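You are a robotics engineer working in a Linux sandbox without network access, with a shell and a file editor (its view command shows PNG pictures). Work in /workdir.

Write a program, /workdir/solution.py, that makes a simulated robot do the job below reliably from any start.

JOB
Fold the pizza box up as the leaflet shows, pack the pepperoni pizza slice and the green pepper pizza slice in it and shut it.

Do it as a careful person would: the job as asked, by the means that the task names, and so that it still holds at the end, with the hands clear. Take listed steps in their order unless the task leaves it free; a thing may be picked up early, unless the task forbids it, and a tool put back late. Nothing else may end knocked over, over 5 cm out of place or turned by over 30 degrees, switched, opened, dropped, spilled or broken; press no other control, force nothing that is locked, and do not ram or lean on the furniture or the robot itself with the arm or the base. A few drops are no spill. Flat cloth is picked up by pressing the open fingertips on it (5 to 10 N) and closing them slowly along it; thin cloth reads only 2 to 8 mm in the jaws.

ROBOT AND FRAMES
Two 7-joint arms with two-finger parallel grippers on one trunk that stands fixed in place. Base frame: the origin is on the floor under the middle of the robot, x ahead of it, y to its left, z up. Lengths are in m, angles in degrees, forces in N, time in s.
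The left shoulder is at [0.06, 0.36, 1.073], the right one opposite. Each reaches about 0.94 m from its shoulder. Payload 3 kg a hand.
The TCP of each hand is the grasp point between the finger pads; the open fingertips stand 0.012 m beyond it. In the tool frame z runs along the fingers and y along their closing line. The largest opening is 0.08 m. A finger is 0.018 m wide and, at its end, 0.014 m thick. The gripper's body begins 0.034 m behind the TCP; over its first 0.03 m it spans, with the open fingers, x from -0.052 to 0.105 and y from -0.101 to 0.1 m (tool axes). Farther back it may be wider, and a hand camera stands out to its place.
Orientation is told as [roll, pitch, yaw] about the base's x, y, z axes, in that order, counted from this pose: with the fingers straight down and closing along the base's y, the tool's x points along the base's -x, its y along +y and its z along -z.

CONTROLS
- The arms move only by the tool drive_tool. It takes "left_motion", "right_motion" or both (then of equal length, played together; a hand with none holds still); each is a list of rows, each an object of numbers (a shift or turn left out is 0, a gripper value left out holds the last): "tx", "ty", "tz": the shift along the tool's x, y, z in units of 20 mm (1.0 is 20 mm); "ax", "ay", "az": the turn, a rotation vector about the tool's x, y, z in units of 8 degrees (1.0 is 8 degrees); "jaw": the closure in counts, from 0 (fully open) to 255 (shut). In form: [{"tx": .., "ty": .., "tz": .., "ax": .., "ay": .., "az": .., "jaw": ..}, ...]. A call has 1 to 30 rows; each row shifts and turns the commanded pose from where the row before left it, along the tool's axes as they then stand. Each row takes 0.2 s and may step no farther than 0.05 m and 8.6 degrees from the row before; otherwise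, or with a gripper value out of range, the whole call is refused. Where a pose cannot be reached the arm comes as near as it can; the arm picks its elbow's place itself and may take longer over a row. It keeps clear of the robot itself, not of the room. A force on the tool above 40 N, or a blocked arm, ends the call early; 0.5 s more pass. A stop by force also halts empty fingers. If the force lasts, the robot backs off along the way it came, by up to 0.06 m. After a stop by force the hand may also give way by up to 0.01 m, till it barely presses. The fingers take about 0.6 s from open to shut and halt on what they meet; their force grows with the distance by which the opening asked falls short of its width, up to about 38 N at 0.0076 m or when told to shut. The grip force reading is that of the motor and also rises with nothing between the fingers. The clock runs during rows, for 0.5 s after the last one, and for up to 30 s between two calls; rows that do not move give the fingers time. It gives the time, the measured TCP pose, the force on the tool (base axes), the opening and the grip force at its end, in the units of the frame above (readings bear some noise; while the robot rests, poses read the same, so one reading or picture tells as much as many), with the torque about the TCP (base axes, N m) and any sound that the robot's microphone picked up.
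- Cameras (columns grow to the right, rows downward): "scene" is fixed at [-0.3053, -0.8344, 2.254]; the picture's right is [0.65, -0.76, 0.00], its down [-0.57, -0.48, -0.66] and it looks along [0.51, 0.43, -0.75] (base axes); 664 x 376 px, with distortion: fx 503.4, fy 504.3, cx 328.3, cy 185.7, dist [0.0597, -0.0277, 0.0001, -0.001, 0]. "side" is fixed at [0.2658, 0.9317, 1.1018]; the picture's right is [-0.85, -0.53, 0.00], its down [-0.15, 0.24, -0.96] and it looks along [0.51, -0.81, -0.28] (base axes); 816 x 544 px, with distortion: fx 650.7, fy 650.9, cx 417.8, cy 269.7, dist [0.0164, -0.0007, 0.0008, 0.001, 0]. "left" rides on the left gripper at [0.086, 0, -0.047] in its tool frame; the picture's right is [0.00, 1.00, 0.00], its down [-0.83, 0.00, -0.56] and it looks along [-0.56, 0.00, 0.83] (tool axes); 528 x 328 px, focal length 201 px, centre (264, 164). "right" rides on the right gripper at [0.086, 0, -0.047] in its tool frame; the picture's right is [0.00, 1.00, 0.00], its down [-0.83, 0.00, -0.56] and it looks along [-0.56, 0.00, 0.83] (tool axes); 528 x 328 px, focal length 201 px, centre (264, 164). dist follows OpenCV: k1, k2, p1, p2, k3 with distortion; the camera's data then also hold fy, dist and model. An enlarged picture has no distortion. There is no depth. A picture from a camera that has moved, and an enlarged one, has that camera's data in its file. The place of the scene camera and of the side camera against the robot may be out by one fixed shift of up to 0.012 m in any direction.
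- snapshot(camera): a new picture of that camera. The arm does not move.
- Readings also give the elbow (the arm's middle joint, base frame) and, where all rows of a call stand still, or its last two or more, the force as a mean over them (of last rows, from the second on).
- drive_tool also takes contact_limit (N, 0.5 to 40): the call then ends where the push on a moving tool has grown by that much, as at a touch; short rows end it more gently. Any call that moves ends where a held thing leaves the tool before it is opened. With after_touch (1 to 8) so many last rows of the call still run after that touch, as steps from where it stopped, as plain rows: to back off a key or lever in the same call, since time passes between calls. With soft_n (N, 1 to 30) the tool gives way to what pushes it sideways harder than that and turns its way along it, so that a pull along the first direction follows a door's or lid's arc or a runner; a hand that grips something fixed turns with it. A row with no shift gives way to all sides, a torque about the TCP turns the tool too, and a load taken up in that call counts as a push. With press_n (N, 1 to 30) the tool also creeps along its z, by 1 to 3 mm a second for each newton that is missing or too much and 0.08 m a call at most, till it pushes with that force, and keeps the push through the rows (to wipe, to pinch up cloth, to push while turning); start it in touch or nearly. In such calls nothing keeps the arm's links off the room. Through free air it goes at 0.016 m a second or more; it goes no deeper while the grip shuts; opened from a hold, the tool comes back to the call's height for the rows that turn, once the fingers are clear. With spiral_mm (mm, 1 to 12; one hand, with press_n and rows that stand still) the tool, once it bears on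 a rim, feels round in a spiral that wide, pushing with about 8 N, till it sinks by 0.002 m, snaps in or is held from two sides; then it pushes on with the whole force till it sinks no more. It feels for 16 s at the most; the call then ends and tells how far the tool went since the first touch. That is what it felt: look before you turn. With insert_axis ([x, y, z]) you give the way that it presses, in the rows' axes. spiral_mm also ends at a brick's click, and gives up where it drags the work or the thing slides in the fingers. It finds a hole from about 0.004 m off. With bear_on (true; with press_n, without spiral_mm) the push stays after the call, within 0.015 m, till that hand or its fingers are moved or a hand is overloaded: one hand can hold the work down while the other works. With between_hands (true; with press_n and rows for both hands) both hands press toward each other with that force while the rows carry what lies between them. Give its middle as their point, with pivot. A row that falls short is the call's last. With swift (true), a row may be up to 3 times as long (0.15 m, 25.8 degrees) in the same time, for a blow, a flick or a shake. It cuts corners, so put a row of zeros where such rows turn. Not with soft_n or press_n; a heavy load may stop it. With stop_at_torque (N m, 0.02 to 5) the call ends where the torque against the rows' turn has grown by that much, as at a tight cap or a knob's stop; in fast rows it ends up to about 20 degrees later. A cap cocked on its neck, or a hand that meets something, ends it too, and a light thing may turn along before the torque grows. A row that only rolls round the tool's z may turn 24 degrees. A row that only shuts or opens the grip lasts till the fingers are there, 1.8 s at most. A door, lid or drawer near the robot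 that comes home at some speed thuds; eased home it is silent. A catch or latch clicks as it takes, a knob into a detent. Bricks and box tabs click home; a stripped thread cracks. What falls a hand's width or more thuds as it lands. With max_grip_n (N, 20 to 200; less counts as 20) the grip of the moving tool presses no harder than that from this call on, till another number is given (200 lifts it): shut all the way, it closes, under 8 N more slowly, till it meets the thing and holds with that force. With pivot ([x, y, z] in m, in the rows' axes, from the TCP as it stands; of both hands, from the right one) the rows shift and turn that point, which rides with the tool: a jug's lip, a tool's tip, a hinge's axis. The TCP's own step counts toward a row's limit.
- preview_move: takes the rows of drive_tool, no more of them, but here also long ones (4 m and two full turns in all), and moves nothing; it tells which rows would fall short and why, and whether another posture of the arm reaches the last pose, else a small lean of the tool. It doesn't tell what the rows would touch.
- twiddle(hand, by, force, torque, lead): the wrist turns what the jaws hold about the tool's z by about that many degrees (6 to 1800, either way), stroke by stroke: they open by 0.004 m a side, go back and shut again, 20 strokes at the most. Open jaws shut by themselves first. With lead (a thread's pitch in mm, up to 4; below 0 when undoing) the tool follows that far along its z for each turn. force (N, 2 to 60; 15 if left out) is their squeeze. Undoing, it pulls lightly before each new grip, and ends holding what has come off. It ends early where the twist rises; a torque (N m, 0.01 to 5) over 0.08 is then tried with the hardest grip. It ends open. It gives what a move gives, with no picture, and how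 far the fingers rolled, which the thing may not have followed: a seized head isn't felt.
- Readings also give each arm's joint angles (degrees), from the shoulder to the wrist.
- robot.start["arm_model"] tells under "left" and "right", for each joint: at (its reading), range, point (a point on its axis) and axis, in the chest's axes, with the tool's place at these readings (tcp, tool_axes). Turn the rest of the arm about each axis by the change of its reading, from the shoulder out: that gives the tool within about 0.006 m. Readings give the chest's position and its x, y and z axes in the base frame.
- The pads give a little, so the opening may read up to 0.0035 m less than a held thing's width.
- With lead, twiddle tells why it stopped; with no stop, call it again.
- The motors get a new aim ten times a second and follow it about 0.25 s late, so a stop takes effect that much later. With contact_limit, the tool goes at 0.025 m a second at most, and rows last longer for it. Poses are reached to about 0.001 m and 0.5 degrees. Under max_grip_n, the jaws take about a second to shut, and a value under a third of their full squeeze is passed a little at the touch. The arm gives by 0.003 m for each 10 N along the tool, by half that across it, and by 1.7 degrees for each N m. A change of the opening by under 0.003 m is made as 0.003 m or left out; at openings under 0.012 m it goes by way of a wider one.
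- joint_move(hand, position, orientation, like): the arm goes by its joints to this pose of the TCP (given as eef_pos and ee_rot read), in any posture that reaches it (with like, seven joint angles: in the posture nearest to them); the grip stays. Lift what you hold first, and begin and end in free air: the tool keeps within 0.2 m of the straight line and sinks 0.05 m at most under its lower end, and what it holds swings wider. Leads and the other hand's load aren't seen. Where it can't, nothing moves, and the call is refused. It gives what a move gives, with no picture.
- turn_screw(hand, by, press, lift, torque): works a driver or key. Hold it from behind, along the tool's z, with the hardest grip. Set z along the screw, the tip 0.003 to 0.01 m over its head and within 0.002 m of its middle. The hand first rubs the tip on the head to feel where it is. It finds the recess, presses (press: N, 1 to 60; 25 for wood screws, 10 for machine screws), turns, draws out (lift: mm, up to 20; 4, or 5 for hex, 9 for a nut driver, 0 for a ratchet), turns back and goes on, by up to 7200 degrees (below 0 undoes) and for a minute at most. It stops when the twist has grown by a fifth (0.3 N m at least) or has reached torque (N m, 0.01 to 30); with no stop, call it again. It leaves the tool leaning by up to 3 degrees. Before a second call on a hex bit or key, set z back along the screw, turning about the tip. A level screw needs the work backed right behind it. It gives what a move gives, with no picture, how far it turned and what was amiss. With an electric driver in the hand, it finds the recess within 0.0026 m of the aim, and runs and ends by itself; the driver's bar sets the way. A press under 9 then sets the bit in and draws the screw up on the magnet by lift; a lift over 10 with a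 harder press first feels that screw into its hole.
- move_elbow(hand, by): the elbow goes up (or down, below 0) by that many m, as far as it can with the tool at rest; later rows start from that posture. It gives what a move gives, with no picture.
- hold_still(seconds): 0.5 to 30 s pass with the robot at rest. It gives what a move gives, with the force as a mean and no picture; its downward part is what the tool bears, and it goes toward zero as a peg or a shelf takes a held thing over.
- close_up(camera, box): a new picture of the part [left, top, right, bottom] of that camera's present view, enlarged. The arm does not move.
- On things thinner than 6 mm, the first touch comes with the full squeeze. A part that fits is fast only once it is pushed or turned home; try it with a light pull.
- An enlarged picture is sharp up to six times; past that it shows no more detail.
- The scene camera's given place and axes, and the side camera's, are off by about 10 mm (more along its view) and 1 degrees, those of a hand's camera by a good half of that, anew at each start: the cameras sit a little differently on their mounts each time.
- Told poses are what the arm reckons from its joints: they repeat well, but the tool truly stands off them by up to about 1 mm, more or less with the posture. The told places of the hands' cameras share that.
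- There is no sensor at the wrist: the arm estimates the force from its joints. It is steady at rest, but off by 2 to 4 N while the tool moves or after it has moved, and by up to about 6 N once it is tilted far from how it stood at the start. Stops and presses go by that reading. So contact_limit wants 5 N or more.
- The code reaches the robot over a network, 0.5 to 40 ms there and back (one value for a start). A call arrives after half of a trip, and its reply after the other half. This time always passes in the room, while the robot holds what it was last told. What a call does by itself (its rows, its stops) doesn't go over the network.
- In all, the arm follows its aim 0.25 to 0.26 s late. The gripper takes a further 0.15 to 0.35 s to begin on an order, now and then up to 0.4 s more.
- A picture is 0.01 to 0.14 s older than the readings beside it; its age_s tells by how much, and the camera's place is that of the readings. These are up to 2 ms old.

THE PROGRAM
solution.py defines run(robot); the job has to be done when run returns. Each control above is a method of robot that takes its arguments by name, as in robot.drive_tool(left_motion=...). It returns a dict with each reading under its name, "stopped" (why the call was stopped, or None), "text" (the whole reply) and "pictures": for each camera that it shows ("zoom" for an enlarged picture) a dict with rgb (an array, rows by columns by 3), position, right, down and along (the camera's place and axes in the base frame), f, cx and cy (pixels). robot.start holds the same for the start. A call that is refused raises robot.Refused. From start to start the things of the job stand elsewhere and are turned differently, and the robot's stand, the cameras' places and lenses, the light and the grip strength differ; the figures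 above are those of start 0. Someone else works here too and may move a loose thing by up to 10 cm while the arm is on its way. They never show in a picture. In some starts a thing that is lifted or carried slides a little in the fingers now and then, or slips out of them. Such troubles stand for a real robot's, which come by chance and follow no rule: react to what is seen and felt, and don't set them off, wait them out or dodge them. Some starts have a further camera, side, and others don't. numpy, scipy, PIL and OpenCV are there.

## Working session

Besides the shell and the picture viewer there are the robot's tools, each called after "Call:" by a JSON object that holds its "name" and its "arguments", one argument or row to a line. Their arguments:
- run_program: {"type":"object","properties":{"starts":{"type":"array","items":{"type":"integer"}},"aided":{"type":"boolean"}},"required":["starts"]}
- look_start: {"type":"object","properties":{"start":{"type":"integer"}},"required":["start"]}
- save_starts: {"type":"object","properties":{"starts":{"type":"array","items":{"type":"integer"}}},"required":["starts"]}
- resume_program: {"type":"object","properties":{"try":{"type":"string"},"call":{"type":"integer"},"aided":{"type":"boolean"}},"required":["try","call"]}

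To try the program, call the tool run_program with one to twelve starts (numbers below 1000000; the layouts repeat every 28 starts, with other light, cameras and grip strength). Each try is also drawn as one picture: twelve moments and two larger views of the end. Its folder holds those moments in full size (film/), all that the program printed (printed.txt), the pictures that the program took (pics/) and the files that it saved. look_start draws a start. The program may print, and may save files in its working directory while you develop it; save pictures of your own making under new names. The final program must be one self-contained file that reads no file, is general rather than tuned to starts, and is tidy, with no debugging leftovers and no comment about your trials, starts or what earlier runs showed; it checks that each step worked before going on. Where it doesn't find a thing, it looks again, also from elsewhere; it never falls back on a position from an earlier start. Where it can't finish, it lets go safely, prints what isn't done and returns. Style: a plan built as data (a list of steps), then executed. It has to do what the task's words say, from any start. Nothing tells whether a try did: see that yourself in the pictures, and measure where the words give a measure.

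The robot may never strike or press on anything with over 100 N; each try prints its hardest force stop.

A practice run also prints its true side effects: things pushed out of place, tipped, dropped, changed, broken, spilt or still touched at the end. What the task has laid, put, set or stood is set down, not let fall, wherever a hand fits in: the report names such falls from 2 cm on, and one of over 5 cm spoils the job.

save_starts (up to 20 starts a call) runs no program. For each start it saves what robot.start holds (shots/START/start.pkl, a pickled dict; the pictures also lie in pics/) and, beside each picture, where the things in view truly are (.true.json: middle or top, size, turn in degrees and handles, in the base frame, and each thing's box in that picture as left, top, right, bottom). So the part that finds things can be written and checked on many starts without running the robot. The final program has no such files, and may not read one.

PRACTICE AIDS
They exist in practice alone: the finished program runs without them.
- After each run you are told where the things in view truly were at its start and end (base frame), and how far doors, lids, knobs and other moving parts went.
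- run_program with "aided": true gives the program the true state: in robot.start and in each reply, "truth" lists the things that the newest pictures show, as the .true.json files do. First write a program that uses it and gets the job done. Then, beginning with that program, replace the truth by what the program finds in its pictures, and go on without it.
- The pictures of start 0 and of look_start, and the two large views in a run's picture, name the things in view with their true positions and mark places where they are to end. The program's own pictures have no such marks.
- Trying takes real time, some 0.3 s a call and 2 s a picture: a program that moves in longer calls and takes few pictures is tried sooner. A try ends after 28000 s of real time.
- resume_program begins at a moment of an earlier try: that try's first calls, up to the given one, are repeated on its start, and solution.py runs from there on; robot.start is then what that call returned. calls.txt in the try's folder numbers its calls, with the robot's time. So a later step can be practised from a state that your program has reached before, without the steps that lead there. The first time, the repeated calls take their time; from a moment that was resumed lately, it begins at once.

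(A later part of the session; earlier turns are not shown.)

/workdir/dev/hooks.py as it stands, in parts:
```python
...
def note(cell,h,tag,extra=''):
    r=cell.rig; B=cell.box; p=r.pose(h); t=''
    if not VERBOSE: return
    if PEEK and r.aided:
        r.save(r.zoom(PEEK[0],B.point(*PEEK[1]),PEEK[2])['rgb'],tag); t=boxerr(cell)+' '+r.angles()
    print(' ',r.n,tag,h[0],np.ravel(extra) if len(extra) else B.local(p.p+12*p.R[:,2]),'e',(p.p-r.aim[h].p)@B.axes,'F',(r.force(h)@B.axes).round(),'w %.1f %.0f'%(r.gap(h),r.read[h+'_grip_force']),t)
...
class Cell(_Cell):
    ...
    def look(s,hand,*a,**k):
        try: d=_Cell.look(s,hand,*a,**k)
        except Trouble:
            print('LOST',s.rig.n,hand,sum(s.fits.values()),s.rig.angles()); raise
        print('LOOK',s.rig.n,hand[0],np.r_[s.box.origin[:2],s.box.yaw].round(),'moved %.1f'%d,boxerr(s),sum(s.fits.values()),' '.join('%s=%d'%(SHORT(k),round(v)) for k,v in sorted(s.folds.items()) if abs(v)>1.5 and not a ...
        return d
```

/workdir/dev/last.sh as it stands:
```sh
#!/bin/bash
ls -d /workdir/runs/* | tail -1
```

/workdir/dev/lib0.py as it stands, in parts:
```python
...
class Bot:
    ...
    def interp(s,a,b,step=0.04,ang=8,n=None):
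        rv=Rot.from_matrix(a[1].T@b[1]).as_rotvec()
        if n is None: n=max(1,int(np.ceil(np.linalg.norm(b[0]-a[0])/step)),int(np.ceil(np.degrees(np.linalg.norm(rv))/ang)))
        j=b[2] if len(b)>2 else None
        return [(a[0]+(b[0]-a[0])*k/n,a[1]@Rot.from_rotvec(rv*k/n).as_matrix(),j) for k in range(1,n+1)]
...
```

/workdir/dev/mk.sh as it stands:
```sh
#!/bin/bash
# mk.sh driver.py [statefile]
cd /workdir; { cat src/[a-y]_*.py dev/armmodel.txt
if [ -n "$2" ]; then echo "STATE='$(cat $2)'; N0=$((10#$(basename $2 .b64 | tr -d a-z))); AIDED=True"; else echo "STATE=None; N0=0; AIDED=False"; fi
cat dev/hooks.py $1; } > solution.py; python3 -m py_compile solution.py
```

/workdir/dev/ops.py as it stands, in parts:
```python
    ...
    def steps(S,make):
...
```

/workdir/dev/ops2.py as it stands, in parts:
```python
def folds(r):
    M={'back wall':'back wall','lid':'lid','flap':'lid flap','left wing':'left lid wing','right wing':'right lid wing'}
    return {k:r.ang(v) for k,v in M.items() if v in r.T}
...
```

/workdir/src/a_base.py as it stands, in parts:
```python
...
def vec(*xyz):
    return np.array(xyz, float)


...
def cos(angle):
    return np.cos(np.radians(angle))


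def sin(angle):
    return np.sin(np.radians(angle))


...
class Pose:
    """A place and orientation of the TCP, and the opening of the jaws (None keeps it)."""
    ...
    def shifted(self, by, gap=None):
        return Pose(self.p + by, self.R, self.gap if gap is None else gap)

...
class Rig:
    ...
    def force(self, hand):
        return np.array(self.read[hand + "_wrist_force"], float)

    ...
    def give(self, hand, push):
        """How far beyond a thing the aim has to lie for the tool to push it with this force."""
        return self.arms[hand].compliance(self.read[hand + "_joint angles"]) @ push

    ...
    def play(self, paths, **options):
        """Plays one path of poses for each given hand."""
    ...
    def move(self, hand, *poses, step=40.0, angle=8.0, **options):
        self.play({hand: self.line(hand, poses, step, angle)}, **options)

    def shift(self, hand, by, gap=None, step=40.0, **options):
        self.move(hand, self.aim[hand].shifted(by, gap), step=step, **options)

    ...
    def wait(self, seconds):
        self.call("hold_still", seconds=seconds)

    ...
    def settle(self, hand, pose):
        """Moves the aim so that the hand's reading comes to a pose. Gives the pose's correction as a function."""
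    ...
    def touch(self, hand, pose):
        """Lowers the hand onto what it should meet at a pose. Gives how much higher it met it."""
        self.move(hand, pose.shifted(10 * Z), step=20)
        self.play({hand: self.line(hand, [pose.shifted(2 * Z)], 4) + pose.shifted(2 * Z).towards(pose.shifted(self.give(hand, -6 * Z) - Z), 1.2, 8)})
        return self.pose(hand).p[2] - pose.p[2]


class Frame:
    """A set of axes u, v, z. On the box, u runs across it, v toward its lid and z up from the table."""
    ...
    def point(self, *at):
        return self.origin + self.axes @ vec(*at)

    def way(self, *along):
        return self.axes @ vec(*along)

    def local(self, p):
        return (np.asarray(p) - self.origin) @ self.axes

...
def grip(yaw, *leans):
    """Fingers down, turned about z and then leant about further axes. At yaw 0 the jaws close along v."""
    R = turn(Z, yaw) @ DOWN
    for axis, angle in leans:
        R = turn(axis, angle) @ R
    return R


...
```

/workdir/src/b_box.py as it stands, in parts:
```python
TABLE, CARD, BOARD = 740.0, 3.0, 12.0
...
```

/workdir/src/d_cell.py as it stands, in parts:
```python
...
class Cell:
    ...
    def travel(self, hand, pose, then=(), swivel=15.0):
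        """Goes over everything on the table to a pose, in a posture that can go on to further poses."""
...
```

```bash
cd /workdir; d=$(dev/last.sh); cat $d/log.txt; tail -5 $d/printed.txt
```

```text
430.0 err [-2.5 -0.6  0.3]
CAL 19 left [ 2.1  0.3  7.   0.1 -0.7 -0.1] err [0.4 0.8 0.2]
STATE 19 
LOOK 21 l [641.  85.  -3.] moved 2.5 err [-0.5 -1.3  0.1] [121   0]  | 
  25 touched -1.0 l [-105.1   50.3    1.2] e [ 0.3 -0.1  3. ] F [-1. -0.  6.] w 79.6 0 err [-0.5 -1.3  0.1] 
  29 nudged l [ 48.    1.4 -45.9   5.7] e [-0.7  0.5  0.2] F [-2. -1. -0.] w 80.0 0 err [-0.3 -1.4 -0.1] 
  31 pressed l [ 48.    1.  -45.9   3.6] e [ 4. -1. 12.] F [-2.  1. 24.] w 80.0 0 err [-0.3 -1.4 -0.1] 
  33 toe 48 1 l [ 47.8   1.  -44.9   3.6] e [ 3.4 -1.  11.9] F [-2.  1. 25.] w 78.8 6 err [-0.3 -1.4 -0.1] 
  35 toe 47 3 l [ 47.9   1.1 -44.9   3.5] e [ 2.9 -1.  10.6] F [-4.  1. 22.] w 78.8 9 err [-0.3 -1.4 -0.1] 
  37 toe 47 6 l [ 47.7   2.7 -44.7   3.5] e [ 2.8 -1.  10.3] F [-4.  1. 21.] w 78.4 8 err [-0.3 -1.4 -0.1] Lside=2
  39 toe 46 10 l [ 47.5   5.8 -44.8   2.9] e [ 2.9 -1.2 10.6] F [-5.  2. 21.] w 78.4 12 err [-0.3 -1.4 -0.1] Lside=6
  41 toe 45 13 l [ 47.    8.8 -44.4   2.3] e [ 2.8 -1.2 10.5] F [-6.  2. 22.] w 77.6 20 err [-0.3 -1.4 -0.1] Lside=10
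  43 toe 44 17 l [ 46.2  12.3 -44.5   2.1] e [ 2.7 -1.4 10.9] F [-7.  1. 21.] w 77.2 13 err [-0.3 -1.4 -0.1] Lside=13
  45 toe 42 21 l [ 45.6  15.3 -44.2   1.6] e [ 2.4 -1.4 11.1] F [-9.  1. 24.] w 76.8 12 err [-0.3 -1.4 -0.1] Lside=17
  47 toe 40 24 l [ 44.4  18.8 -44.3   1.3] e [ 2.1 -1.3 11.2] F [-8.  0. 25.] w 76.4 10 err [-0.3 -1.4 -0.1] Lside=22
  49 toe 38 27 l [ 42.2  22.6 -44.5   1.1] e [ 2.2 -1.4 11.2] F [-8.  0. 25.] w 75.3 18 err [-0.7 -1.4  0.1] Lside=27
  51 toe 35 30 l [ 39.9  26.4 -44.6   1.4] e [ 2.1 -1.2 11.5] F [-7. -0. 26.] w 74.1 12 err [-0.9 -1.4  0.1] Lside=32
STOP 52 drive_tool stopped in row 2 (left hand): the force on the tool passed its limit at 40 N (the readings are from after the stop); the commanded pose is now the measured one
    self.confirm(reply, paths)
    ~~~~~~~~~~~~^^^^^^^^^^^^^^
  File "solution.py", line 183, in confirm
    raise Stopped(reply["stopped"])
<run_path>.Stopped: stopped in row 2 (left hand): the force on the tool passed its limit at 40 N (the readings are from after the stop); the commanded pose is now the measured one
```

```bash
cd /workdir; cat > src/e_side.py <<'E'


SIDES = {-1: "left", 1: "right"}
HEEL = vec(-45.5, 1.8)


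def straddle(box, s, v, yaw, tilt, gap):
    """The jaws across a side's crease, the inner finger on the base and the outer one raised by a tilt."""
    crease = Frame(box.point(s * 91.5, v, 0), box.yaw + 90 * (1 - s))
    lift = np.interp(tilt, (0, 5), (CARD - HEEL[1] - 14 * sin(min(tilt, 0)), 0))
    return crease.pose((HEEL[0], 0, HEEL[1] + lift), grip(yaw, (V, -tilt)), (0, np.sign(yaw) * (gap / 2 + 14), 12))


def closing_gap(angle, tilt):
    """The opening at which the outer finger's pad meets the side's outer face when it stands at an angle."""
    face = np.outer(np.arange(0, 48.1, 0.25), (cos(angle), sin(angle))) + (1.5 * sin(angle), 1.5 - 1.5 * cos(angle)) - HEEL
    across, up = face @ (cos(tilt), sin(tilt)), face @ (-sin(tilt), cos(tilt))
    return (across - 0.4 * np.maximum(up - 17, 0))[up > -1].max() - 14


def fold_side(cell, hand, s, v, yaw, over=143.0):
    """One finger presses the base down. The other lifts the side by its edge, gets under it and closes it past upright."""
    rig, name = cell.rig, SIDES[s] + " side"

    def at(tilt, gap=80.0):
        return straddle(cell.box, s, v, yaw, tilt, gap)

    def state():
        pose, gap = rig.pose(hand), rig.gap(hand)
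        tips = [cell.box.local(pose.p + pose.R @ vec(0, -np.sign(yaw) * y, 12)) for y in (gap / 2, -gap / 2 - 14)]
        return [vec(s * tip[0] - 91.5, tip[2] - rise) for tip in tips]

    cell.travel(hand, at(0).shifted(110 * Z, 80), [at(26, 17)])
    cell.look(hand)
    out = cell.box.way(s, 0, 0)
    rise = rig.touch(hand, at(-1.1).shifted(5 * out))
    rig.shift(hand, rig.give(hand, 6 * Z) + 2 * Z, step=2)
    true = rig.settle(hand, at(-2.7).shifted(5 * out + (rise + 1.5) * Z))
    rig.shift(hand, -8.5 * out, step=2)
    cell.box = Frame(cell.box.origin + out * (state()[0][0] - 48), cell.box.yaw)
    note(cell, hand, "nudged", state())
    rig.move(hand, *(true(at(-1.7)).shifted(rise * Z + rig.give(hand, -press * Z)) for press in (4, 22)), step=1.5)
    true = rig.settle(hand, Pose(rig.pose(hand).p, at(-1.7).R))
    base = true(rig.pose(hand)).p - true(at(-1.7)).p
    note(cell, hand, "pressed", state())
    last = vec(-1.7, 80)

    def close(steps, press):
        nonlocal last, base
        base = base + rig.give(hand, Z * np.clip(rig.force(hand)[2] - press, -8, 8) * 0.7)
        path = []
        for tilt, gap, ask in steps:
            path += [true(at(*(last + (vec(tilt, gap) - last) * k))).shifted(base, ask) for k in (0.2, 0.8, 1)]
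            last = vec(tilt, gap)
        rig.play({hand: path})
        note(cell, hand, "%.0f %.0f %.0f" % tuple(steps[-1]), state())

    def by_edge(angle, short):
        toe = vec(48 * cos(angle), 0.8 + 48 * sin(angle)) - HEEL
        tilt = np.degrees(np.arctan2(toe[1], toe[0])) - np.interp(angle, (0, 10), (1.1, 0))
        gap = min(np.linalg.norm(toe) - 14, 80)
        return tilt, gap, gap - short

    def by_face(angle, short):
        tilt = np.interp(angle, (17, 40, 60, 90, 143), (-1, 10, 15, 20, 26))
        gap = closing_gap(angle, tilt)
        return tilt, gap, gap - short

    short = 4.0
    for angle in (0, 3, 8, 14, 20, 26, 31, 36, 40):
        close([by_edge(angle, short)], 22)
        short = np.clip(short + np.clip((12 - rig.read[hand + "_grip_force"]) / 4.5, -1.5, 1.8), 3.3, 8)
    rig.wait(3)
    close([by_edge(33, 0), by_edge(24, 0), (6, 80, 80), (-1, 80, 80)], 18)
    angles = np.arange(20, over + 0.1, 0.5)
    gaps = np.array([by_face(angle, 0)[1] for angle in angles])
    stages = [by_face(np.interp(-gap, -gaps, angles), 2.5) for gap in np.linspace(gaps[0], gaps[-1], 17)]
    for k in range(0, len(stages), 3):
        close(stages[k:k + 3], 19)
    rig.wait(8)
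    note(cell, hand, "held", state())
    close([(tilt, gap, gap) for tilt, gap, _ in stages[-2:-9:-1]], 14)
    rig.move(hand, rig.pose(hand).shifted(4 * Z), step=3)
    rig.move(hand, at(15, 66).shifted(12 * Z, 66), at(0).shifted(110 * Z, 80), step=20)
    cell.folds[name] = 0.59 * over
    cell.look(hand, {name: 15.0})
E
cat > dev/e31.py <<'E'
def run(robot):
    global PEEK
    c=Cell(robot)
    PEEK=('side',(-60,50,30),130)
    fold_side(c,'left',-1,50,-90)
E
dev/mk.sh dev/e31.py runs/064_start1/state019.b64; sed -n 17,22p runs/064_start1/calls.txt
```

```text
17 52.0 s snapshot
18 54.4 s drive_tool
19 54.4 s snapshot
20 58.8 s joint_move
21 58.8 s snapshot
22 60.6 s drive_tool
```

Call:
{"name": "resume_program", "arguments": {
  "try": "runs/064_start1",
  "call": 19,
  "aided": true
}}

```text
start 1: the program crashed; ended at 96 s after 36 calls; force stops 1, the hardest at 40 N; side effects: pizza box is still touched; picture: runs/065_start1/film.png
truly, at the start (base frame, m): pizza box middle [0.642, 0.087, 0.741], turned -3.0 degrees; pepperoni pizza slice middle [0.618, -0.292, 0.761], turned -115.0 degrees; pizza box inside top [0.642, 0.088, 0.743], turned -3.0 degrees; green pepper pizza slice middle [0.759, -0.367, 0.761], turned -120.0 degrees; pizza box left back ear middle [0.532, 0.212, 0.741], turned to 0.0 degrees (shut 90.0, open 0.0); pizza box back wall middle [0.648, 0.207, 0.741], turned to -0.0 degrees (shut 90.0, open 0.0); pizza box left side middle [0.526, 0.092, 0.741], turned to 0.0 degrees (shut 90.0, open 0.0); pizza box left lid wing middle [0.548, 0.331, 0.741], turned to 0.0 degrees (shut 90.0, open 0.0); pizza box lid middle [0.653, 0.323, 0.741], turned to 0.0 degrees (shut 90.0, open 0.0); pizza box right back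 ear middle [0.763, 0.201, 0.741], turned to 0.0 degrees (shut 90.0, open 0.0); pizza box right side middle [0.757, 0.081, 0.741], turned to 0.0 degrees (shut 90.0, open 0.0); pizza box left front ear middle [0.521, -0.03, 0.741], turned to -0.0 degrees (shut 90.0, open 0.0); serving board middle [0.688, -0.329, 0.746], turned -118.0 degrees; pizza box front wall middle [0.636, -0.034, 0.741], turned to -0.0 degrees (shut 90.0, open 0.0); pizza box wall top middle [0.635, -0.061, 0.741], turned to -0.0 degrees (shut 90.0, open 0.0); pizza box right lid wing middle [0.759, 0.321, 0.741], turned to 0.0 degrees (shut 90.0, open 0.0)
truly, at the end (base frame, m): pizza box middle [0.664, 0.086, 0.741], turned -3.0 degrees; pepperoni pizza slice middle [0.618, -0.292, 0.761], turned -115.0 degrees; pizza box inside top [0.665, 0.088, 0.743], turned -3.0 degrees; green pepper pizza slice middle [0.759, -0.367, 0.761], turned -120.0 degrees; pizza box left side middle [0.55, 0.091, 0.748], turned to 15.8 degrees (shut 90.0, open 0.0); pizza box left back ear middle [0.555, 0.211, 0.748], turned to 0.1 degrees (shut 90.0, open 0.0); pizza box back wall middle [0.67, 0.207, 0.742], turned to 0.0 degrees (shut 90.0, open 0.0); pizza box left front ear middle [0.544, -0.031, 0.748], turned to -0.0 degrees (shut 90.0, open 0.0); pizza box left lid wing middle [0.569, 0.33, 0.742], turned to 0.0 degrees (shut 90.0, open 0.0); pizza box front wall middle [0.659, -0.034, 0.742], turned to 0.2 degrees (shut 90.0, open 0.0); pizza box lid middle [0.675, 0.322, 0.742], turned to -0.0 degrees (shut 90.0, open 0.0); pizza box wall top middle [0.658, -0.062, 0.742], turned to -0.0 degrees (shut 90.0, open 0.0); pizza box right side middle [0.78, 0.081, 0.742], turned to 0.2 degrees (shut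 90.0, open 0.0); pizza box right back ear middle [0.785, 0.201, 0.742], turned to 0.2 degrees (shut 90.0, open 0.0); pizza box inner wall middle [0.657, -0.089, 0.742], turned to -0.0 degrees (shut 90.0, open 0.0); pizza box right front ear middle [0.774, -0.041, 0.742], turned to 0.2 degrees (shut 90.0, open 0.0)
truly, parts that move: pizza box left back ear turns from 90 (shut) to 0 (open) degrees: 0 at the start, 0 to 0.1 on the way, 0.1 at the end; pizza box back wall turns from 90 (shut) to 0 (open) degrees: -0 at the start, -0 to 0.2 on the way, 0 at the end; pizza box left side turns from 90 (shut) to 0 (open) degrees: 0 at the start, 0 to 33.9 on the way, 15.8 at the end; pizza box left lid wing turns from 90 (shut) to 0 (open) degrees: 0 at the start, 0 to 0 on the way, 0 at the end; pizza box lid turns from 90 (shut) to 0 (open) degrees: 0 at the start, -0.1 to 0 on the way, -0 at the end; pizza box right back ear turns from 90 (shut) to 0 (open) degrees: 0 at the start, 0 to 0.2 on the way, 0.2 at the end; pizza box right side turns from 90 (shut) to 0 (open) degrees: 0 at the start, 0 to 0.2 on the way, 0.2 at the end; pizza box left front ear turns from 90 (shut) to 0 (open) degrees: -0 at the start, -0 to -0 on the way, -0 at the end
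Traceback (most recent call last):
  File "solution.py", line 935, in run
    fold_side(c,'left',-1,50,-90)
    ~~~~~~~~~^^^^^^^^^^^^^^^^^^^^
  File "solution.py", line 780, in fold_side
    close(stages[k:k + 3], 19)
    ~~~~~^^^^^^^^^^^^^^^^^^^^^
  File "solution.py", line 756, in close
    rig.play({hand: path})
    ~~~~~~~~^^^^^^^^^^^^^^
  File "solution.py", line 871, in play
    return _Rig.play(s,paths,**o)
           ~~~~~~~~~^^^^^^^^^^^^^
  File "solution.py", line 178, in play
    self.confirm(reply, paths)
    ~~~~~~~~~~~~^^^^^^^^^^^^^^
  File "solution.py", line 183, in confirm
    raise Stopped(reply["stopped"])
<run_path>.Stopped: stopped in row 4 (left hand): the force on the tool passed its limit at 40 N (the readings are from after the stop); the commanded pose is now the measured one
```

```bash
cd /workdir; d=$(dev/last.sh); cat $d/log.txt; tail -2 $d/printed.txt
```

```text
LOOK 21 l [642.  86.  -3.] moved 1.8 err [ 0.3 -0.7  0.1] [124   2]  | 
  28 nudged l [ 48.    1.2 -45.9   4.8] e [-0.9  0.4  0.4] F [-4. -1.  4.] w 80.0 0 err [-0.5 -0.9 -0.1] 
  31 pressed l [ 47.9   1.2 -46.    3.8] e [ 3.9 -1.  11.9] F [ 1. -1. 25.] w 80.0 0 err [-0.5 -0.9 -0.1] 
  33 -2 80 76 l [ 48.2   0.9 -43.3   3.6] e [ 1.8 -0.9 10.5] F [-2. -1. 24.] w 77.6 4 err [-0.1 -0.9 -0.1] 
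  35 0 79 74 l [ 48.    1.  -43.2   3.4] e [ 1.3 -0.8  8.5] F [-4.  1. 20.] w 77.2 8 err [-0.1 -0.9 -0.1] 
  37 3 79 73 l [ 47.5   4.8 -43.7   3. ] e [ 1.7 -0.8  9.1] F [-4. -1. 19.] w 77.2 7 err [-0.5 -0.9 -0.1] Lside=4
  39 7 79 71 l [ 47.1   8.8 -43.4   2.5] e [ 1.5 -1.   9.6] F [-5. -1. 20.] w 76.8 12 err [-0.5 -0.9 -0.1] Lside=9
  41 10 78 70 l [ 45.7  13.2 -43.6   2.1] e [ 1.9 -1.1 10.1] F [-8.  1. 22.] w 76.0 13 err [-0.7 -0.9 -0.1] Lside=15
  43 13 77 69 l [ 44.4  17.8 -43.4   1.5] e [ 1.5 -1.   9.8] F [-6. -1. 21.] w 75.3 12 err [-0.7 -0.9 -0.1] Lside=20
  45 15 76 68 l [ 42.8  21.  -43.5   1.3] e [ 1.4 -0.9  9.9] F [-8. -0. 23.] w 74.5 12 err [-0.9 -0.9 -0.1] Lside=25
  47 18 75 67 l [ 40.2  25.1 -43.4   1.6] e [ 1.5 -1.  10.1] F [-8.  0. 22.] w 72.9 13 err [-1.7 -0.7 -0.1] Lside=30
  49 20 74 66 l [ 37.9  28.1 -42.9   1.6] e [ 1.4 -1.2 10.3] F [-11.  -0.  25.] w 71.0 10 err [-1.9 -0.8 -0.1] Lside=34
  52 -1 80 80 l [ 47.8   0.9 -45.7   3.5] e [ 3.3 -1.  10.2] F [ 1. -1. 22.] w 79.6 0 err [-4.9 -0.9 -0.1] Lside=14
  54 12 70 67 l [ 38.3  16.8 -44.6   2. ] e [ 0.9 -0.6  7.9] F [-7. -1. 18.] w 70.2 6 err [-4.1 -0.9 -0.1] Lside=34
STOP 55 drive_tool stopped in row 4 (left hand): the force on the tool passed its limit at 40 N (the readings are from after the stop); the commanded pose is now the measured one
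    raise Stopped(reply["stopped"])
<run_path>.Stopped: stopped in row 4 (left hand): the force on the tool passed its limit at 40 N (the readings are from after the stop); the commanded pose is now the measured one
```

```bash
cd /workdir; ls; ls src dev; wc -l src/*.py; cat src/a_base.py
```

```text
__pycache__
dev
pics
runs
shots
solution.py
src
start0
dev:
a.png
an11.py
an12.py
armmodel.txt
b.png
e1.py
e10.py
e11.py
e12.py
e13.py
e14.py
e15.py
e16.py
e17.py
e18.py
e19.py
e2.py
e20.py
e21.py
e22.py
e23.py
e24.py
e25.py
e3.py
e30.py
e31.py
e4.py
e5.py
e6.py
e7.py
e8.py
e9.py
fitc.py
hooks.py
last.sh
lay.py
layouts.py
lib0.py
lib1.py
mk.sh
offl.py
ops.py
ops2.py
rect.py
summ.py
t2.py
t3.py
t_ik.py
tile.py
v1.py
v2.py
v3.py
v4.py
v5.py
v6.py
v7.py

src:
a_base.py
b_box.py
c_see.py
d_cell.py
e_side.py
  286 src/a_base.py
   43 src/b_box.py
  227 src/c_see.py
  145 src/d_cell.py
   86 src/e_side.py
  787 total
import copy

import cv2
import numpy as np
from scipy.optimize import least_squares
from scipy.spatial.transform import Rotation

# Lengths are in millimetres and angles in degrees, except in calls to the robot.
HANDS = ("left", "right")
U, V, Z = np.eye(3)
DOWN = np.diag([-1.0, 1.0, -1.0])


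class Trouble(Exception):
    """A step could not be done."""


class Stopped(Trouble):
    """The robot ended a move early."""


def vec(*xyz):
    return np.array(xyz, float)


def turn(axis, angle):
    return cv2.Rodrigues(np.asarray(axis, float) * np.radians(angle))[0]


def cos(angle):
    return np.cos(np.radians(angle))


def sin(angle):
    return np.sin(np.radians(angle))


def wrap(angle):
    return (angle + 180.0) % 360.0 - 180.0


class Pose:
    """A place and orientation of the TCP, and the opening of the jaws (None keeps it)."""

    def __init__(self, p, R, gap=None):
        self.p, self.R, self.gap = np.array(p, float), R, gap

    def shifted(self, by, gap=None):
        return Pose(self.p + by, self.R, self.gap if gap is None else gap)

    def back(self, by, gap=None):
        return self.shifted(-by * self.R[:, 2], gap)

    def towards(self, other, step, angle):
        """Poses in even steps along the straight way to another pose."""
        rv = Rotation.from_matrix(self.R.T @ other.R).as_rotvec()
        n = int(np.ceil(max(np.linalg.norm(other.p - self.p) / step, np.degrees(np.linalg.norm(rv)) / angle, 1)))
        return [Pose(self.p + (other.p - self.p) * k / n, self.R @ Rotation.from_rotvec(rv * k / n).as_matrix(), other.gap)
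                for k in range(1, n + 1)]


class Arm:
    """Kinematics of one arm, used to choose postures with the elbow up and out."""

    def __init__(self, model, chest, chest_axes, outward):
        A = np.array(chest_axes, float).T
        self.at = np.array(model["at"], float)
        self.range = np.array(model["range"], float)
        self.points = 1000 * (np.array(model["point"]) @ A.T + chest)
        self.axes = np.array(model["axis"]) @ A.T
        self.axes /= np.linalg.norm(self.axes, axis=1)[:, None]
        self.tcp = 1000 * (A @ model["tcp"] + chest)
        self.tool = Rotation.from_matrix(A @ np.array(model["tool_axes"]).T).as_matrix()
        self.outward = outward

    def forward(self, q):
        """The joints' points and axes, and the tool's place and orientation."""
        turns = Rotation.from_rotvec(self.axes * np.radians(q - self.at)[:, None]).as_matrix()
        R, t, points, axes = np.eye(3), np.zeros(3), [], []
        for step, point, axis in zip(turns, self.points, self.axes):
            points.append(R @ point + t)
            axes.append(R @ axis)
            R, t = R @ step, t + R @ (point - step @ point)
        return np.array(points), np.array(axes), R @ self.tcp + t, R @ self.tool

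    def compliance(self, q):
        """How far the tool gives, in millimetres for each newton."""
        points, axes, p, R = self.forward(np.array(q, float))
        J = np.cross(axes, (p - points) / 1000).T
        return J @ np.diag([0.45, 0.45, 0.58, 0.58, 1.0, 1.0, 1.0]) @ J.T + 0.2 * np.eye(3) + 0.12 * np.outer(R[:, 2], R[:, 2])

    def spare(self, p, along):
        """How much farther the arm could stretch with the TCP at these places and the fingers in this direction."""
        wrist = p - 207 * along - self.points[1]
        lengthwise = wrist @ along
        return 719 - np.hypot(np.linalg.norm(wrist - lengthwise[..., None] * along, axis=-1) - 88, lengthwise)

    def posture(self, pose, swivel=15.0, near=None):
        """Joint angles for a pose (next to given ones, if any), and by how much they miss it."""
        def misfit(q):
            points, _, p, R = self.forward(q)
            reach, upper = points[4] - points[0], points[3] - points[0]
            side = np.cross(Z, reach) * self.outward
            side /= np.linalg.norm(side)
            up = np.cross(reach, side) * self.outward / np.linalg.norm(reach)
            swing = np.degrees(np.arctan2(upper @ side, upper @ up))
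            twist = np.degrees(Rotation.from_matrix(R @ pose.R.T).as_rotvec())
            return np.r_[p - pose.p, 2 * twist, 0.02 * (swing - swivel), 0.002 * q[[0, 2, 4]]]

        low, high = self.range[:, 0] + 4, self.range[:, 1] - 4
        best = None
        for guess in [vec(0, 15, 0, 110, 0, 55, roll) for roll in (-45, -150, 60)] if near is None else [near]:
            fit = least_squares(misfit, np.clip(guess, low + 0.1, high - 0.1), bounds=(low, high), x_scale=30.0, max_nfev=60)
            if best is None or fit.cost < best.cost:
                best = fit
            if best.cost < 0.1:
                break
        return best.x, np.linalg.norm(best.fun[:6])


class Rig:
    """The two arms: keeps what they were told and what they last read."""

    def __init__(self, robot):
        self.robot = robot
        self.read = robot.start
        chest, axes = np.array(self.read["chest position"]), self.read["chest axes"]
        self.arms = {h: Arm(self.read["arm_model"][h], chest, axes, 1 if h == "left" else -1) for h in HANDS}
        self.aim = {h: self.pose(h) for h in HANDS}

    def call(self, name, **args):
        reply = getattr(self.robot, name)(**args)
        if "left_eef_pos" in reply:
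            self.read = reply
        return reply

    def pose(self, hand):
        R = Rotation.from_euler("xyz", self.read[hand + "_ee_rot"], degrees=True).as_matrix() @ DOWN
        return Pose(1000 * np.array(self.read[hand + "_eef_pos"]), R)

    def force(self, hand):
        return np.array(self.read[hand + "_wrist_force"], float)

    def gap(self, hand):
        return 1000 * self.read[hand + "_grip_width"]

    def give(self, hand, push):
        """How far beyond a thing the aim has to lie for the tool to push it with this force."""
        return self.arms[hand].compliance(self.read[hand + "_joint angles"]) @ push

    def rows(self, hand, poses):
        last, rows = self.aim[hand], []
        for pose in poses:
            shift = last.R.T @ (pose.p - last.p) / 20
            twist = np.degrees(Rotation.from_matrix(last.R.T @ pose.R).as_rotvec()) / 8
            row = {k: round(float(x), 5) for k, x in zip(("tx", "ty", "tz", "ax", "ay", "az"), (*shift, *twist))}
            if pose.gap is not None:
                row["jaw"] = float(np.clip(255 * (1 - pose.gap / 80), 0, 255))
            rows.append(row)
            last = pose
        return rows

    def line(self, hand, poses, step=40.0, angle=8.0):
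        """The rows' poses from the hand's present aim through the given poses."""
        out = [self.aim[hand]]
        for pose in poses:
            out += out[-1].towards(pose, step, angle)
        return out[1:]

    def play(self, paths, **options):
        """Plays one path of poses for each given hand."""
        n = max(map(len, paths.values()))
        paths = {h: path + [path[-1]] * (n - len(path)) for h, path in paths.items()}
        for i in range(0, n, 30):
            parts = {h: path[i:i + 30] for h, path in paths.items()}
            reply = self.call("drive_tool", **{h + "_motion": self.rows(h, part) for h, part in parts.items()}, **options)
            self.aim.update({h: part[-1] for h, part in parts.items()})
            self.confirm(reply, paths)

    def confirm(self, reply, hands):
        if reply["stopped"]:
            self.aim = {h: self.pose(h) for h in HANDS}
            raise Stopped(reply["stopped"])
        if "out of reach" in reply["text"]:
            self.aim.update({h: self.pose(h) for h in hands})
            raise Trouble("a pose was out of reach")

    def move(self, hand, *poses, step=40.0, angle=8.0, **options):
        self.play({hand: self.line(hand, poses, step, angle)}, **options)

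    def shift(self, hand, by, gap=None, step=40.0, **options):
        self.move(hand, self.aim[hand].shifted(by, gap), step=step, **options)

    def jaws(self, hand, gap, rows=3):
        self.play({hand: [self.aim[hand].shifted(0, gap)] * rows})

    def wait(self, seconds):
        self.call("hold_still", seconds=seconds)

    def postures(self, hand, poses, swivel=15.0):
        """Joint angles for poses that follow each other, with the elbow up and out, and the worst miss."""
        best = ([], np.inf)
        for order in (-1, 1):
            angles, misses = [None], []
            for pose in poses[::order]:
                q, miss = self.arms[hand].posture(pose, swivel, angles[-1])
                angles.append(q)
                misses.append(miss)
            best = min(best, (angles[1:][::order], max(misses)), key=lambda each: each[1])
            if best[1] < 1:
                break
        return best

    def swing(self, hand, pose, q):
        """Goes by the joints to a pose in a given posture."""
        angles = Rotation.from_matrix(pose.R @ DOWN).as_euler("xyz", degrees=True)
        reply = self.call("joint_move", hand=hand, position=(pose.p / 1000).tolist(), orientation=angles.tolist(), like=q.tolist())
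        self.aim[hand] = Pose(pose.p, pose.R)
        self.confirm(reply, [hand])

    def settle(self, hand, pose):
        """Moves the aim so that the hand's reading comes to a pose. Gives the pose's correction as a function."""
        now, aim = self.pose(hand), self.aim[hand]
        offset, twist = aim.p - now.p, aim.R @ now.R.T

        def corrected(other):
            return Pose(other.p + offset, twist @ other.R, other.gap)

        self.move(hand, corrected(pose), step=3.0)
        return corrected

    def touch(self, hand, pose):
        """Lowers the hand onto what it should meet at a pose. Gives how much higher it met it."""
        self.move(hand, pose.shifted(10 * Z), step=20)
        self.play({hand: self.line(hand, [pose.shifted(2 * Z)], 4) + pose.shifted(2 * Z).towards(pose.shifted(self.give(hand, -6 * Z) - Z), 1.2, 8)})
        return self.pose(hand).p[2] - pose.p[2]


class Frame:
    """A set of axes u, v, z. On the box, u runs across it, v toward its lid and z up from the table."""

    def __init__(self, origin, axes):
        self.origin = np.array(origin, float)
        self.axes = axes if np.ndim(axes) else turn(Z, axes)
        self.yaw = np.degrees(np.arctan2(self.axes[1, 0], self.axes[0, 0]))

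    def point(self, *at):
        return self.origin + self.axes @ vec(*at)

    def way(self, *along):
        return self.axes @ vec(*along)

    def local(self, p):
        return (np.asarray(p) - self.origin) @ self.axes

    def turned(self, about, axis, angle):
        """These axes, turned about a line through one of their points."""
        R = turn(axis, angle)
        return Frame(self.point(*(about - R @ about)), self.axes @ R)

    def pose(self, at, R, spot=(0, 0, 12), gap=None):
        """The pose that brings a spot of the tool to a point, with the orientation R in these axes."""
        return Pose(self.point(*(vec(*at) - R @ vec(*spot))), self.axes @ R, gap)


def tool(along, camera):
    """The orientation with the fingers along one direction and the camera toward another."""
    z = vec(*along) / np.linalg.norm(along)
    y = np.cross(z, camera)
    y /= np.linalg.norm(y)
    return np.c_[np.cross(y, z), y, z]


def grip(yaw, *leans):
    """Fingers down, turned about z and then leant about further axes. At yaw 0 the jaws close along v."""
    R = turn(Z, yaw) @ DOWN
    for axis, angle in leans:
        R = turn(axis, angle) @ R
    return R


def lowest(R, gap):
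    """The middle of the fingertips' lowest corner, edge or face, in tool axes."""
    corners = np.array([(x, y, 12) for x in (-9, 9) for y in (-gap / 2 - 14, gap / 2 + 14)], float)
    height = corners @ R[2]
    return corners[height < height.min() + 0.05].mean(axis=0)
```

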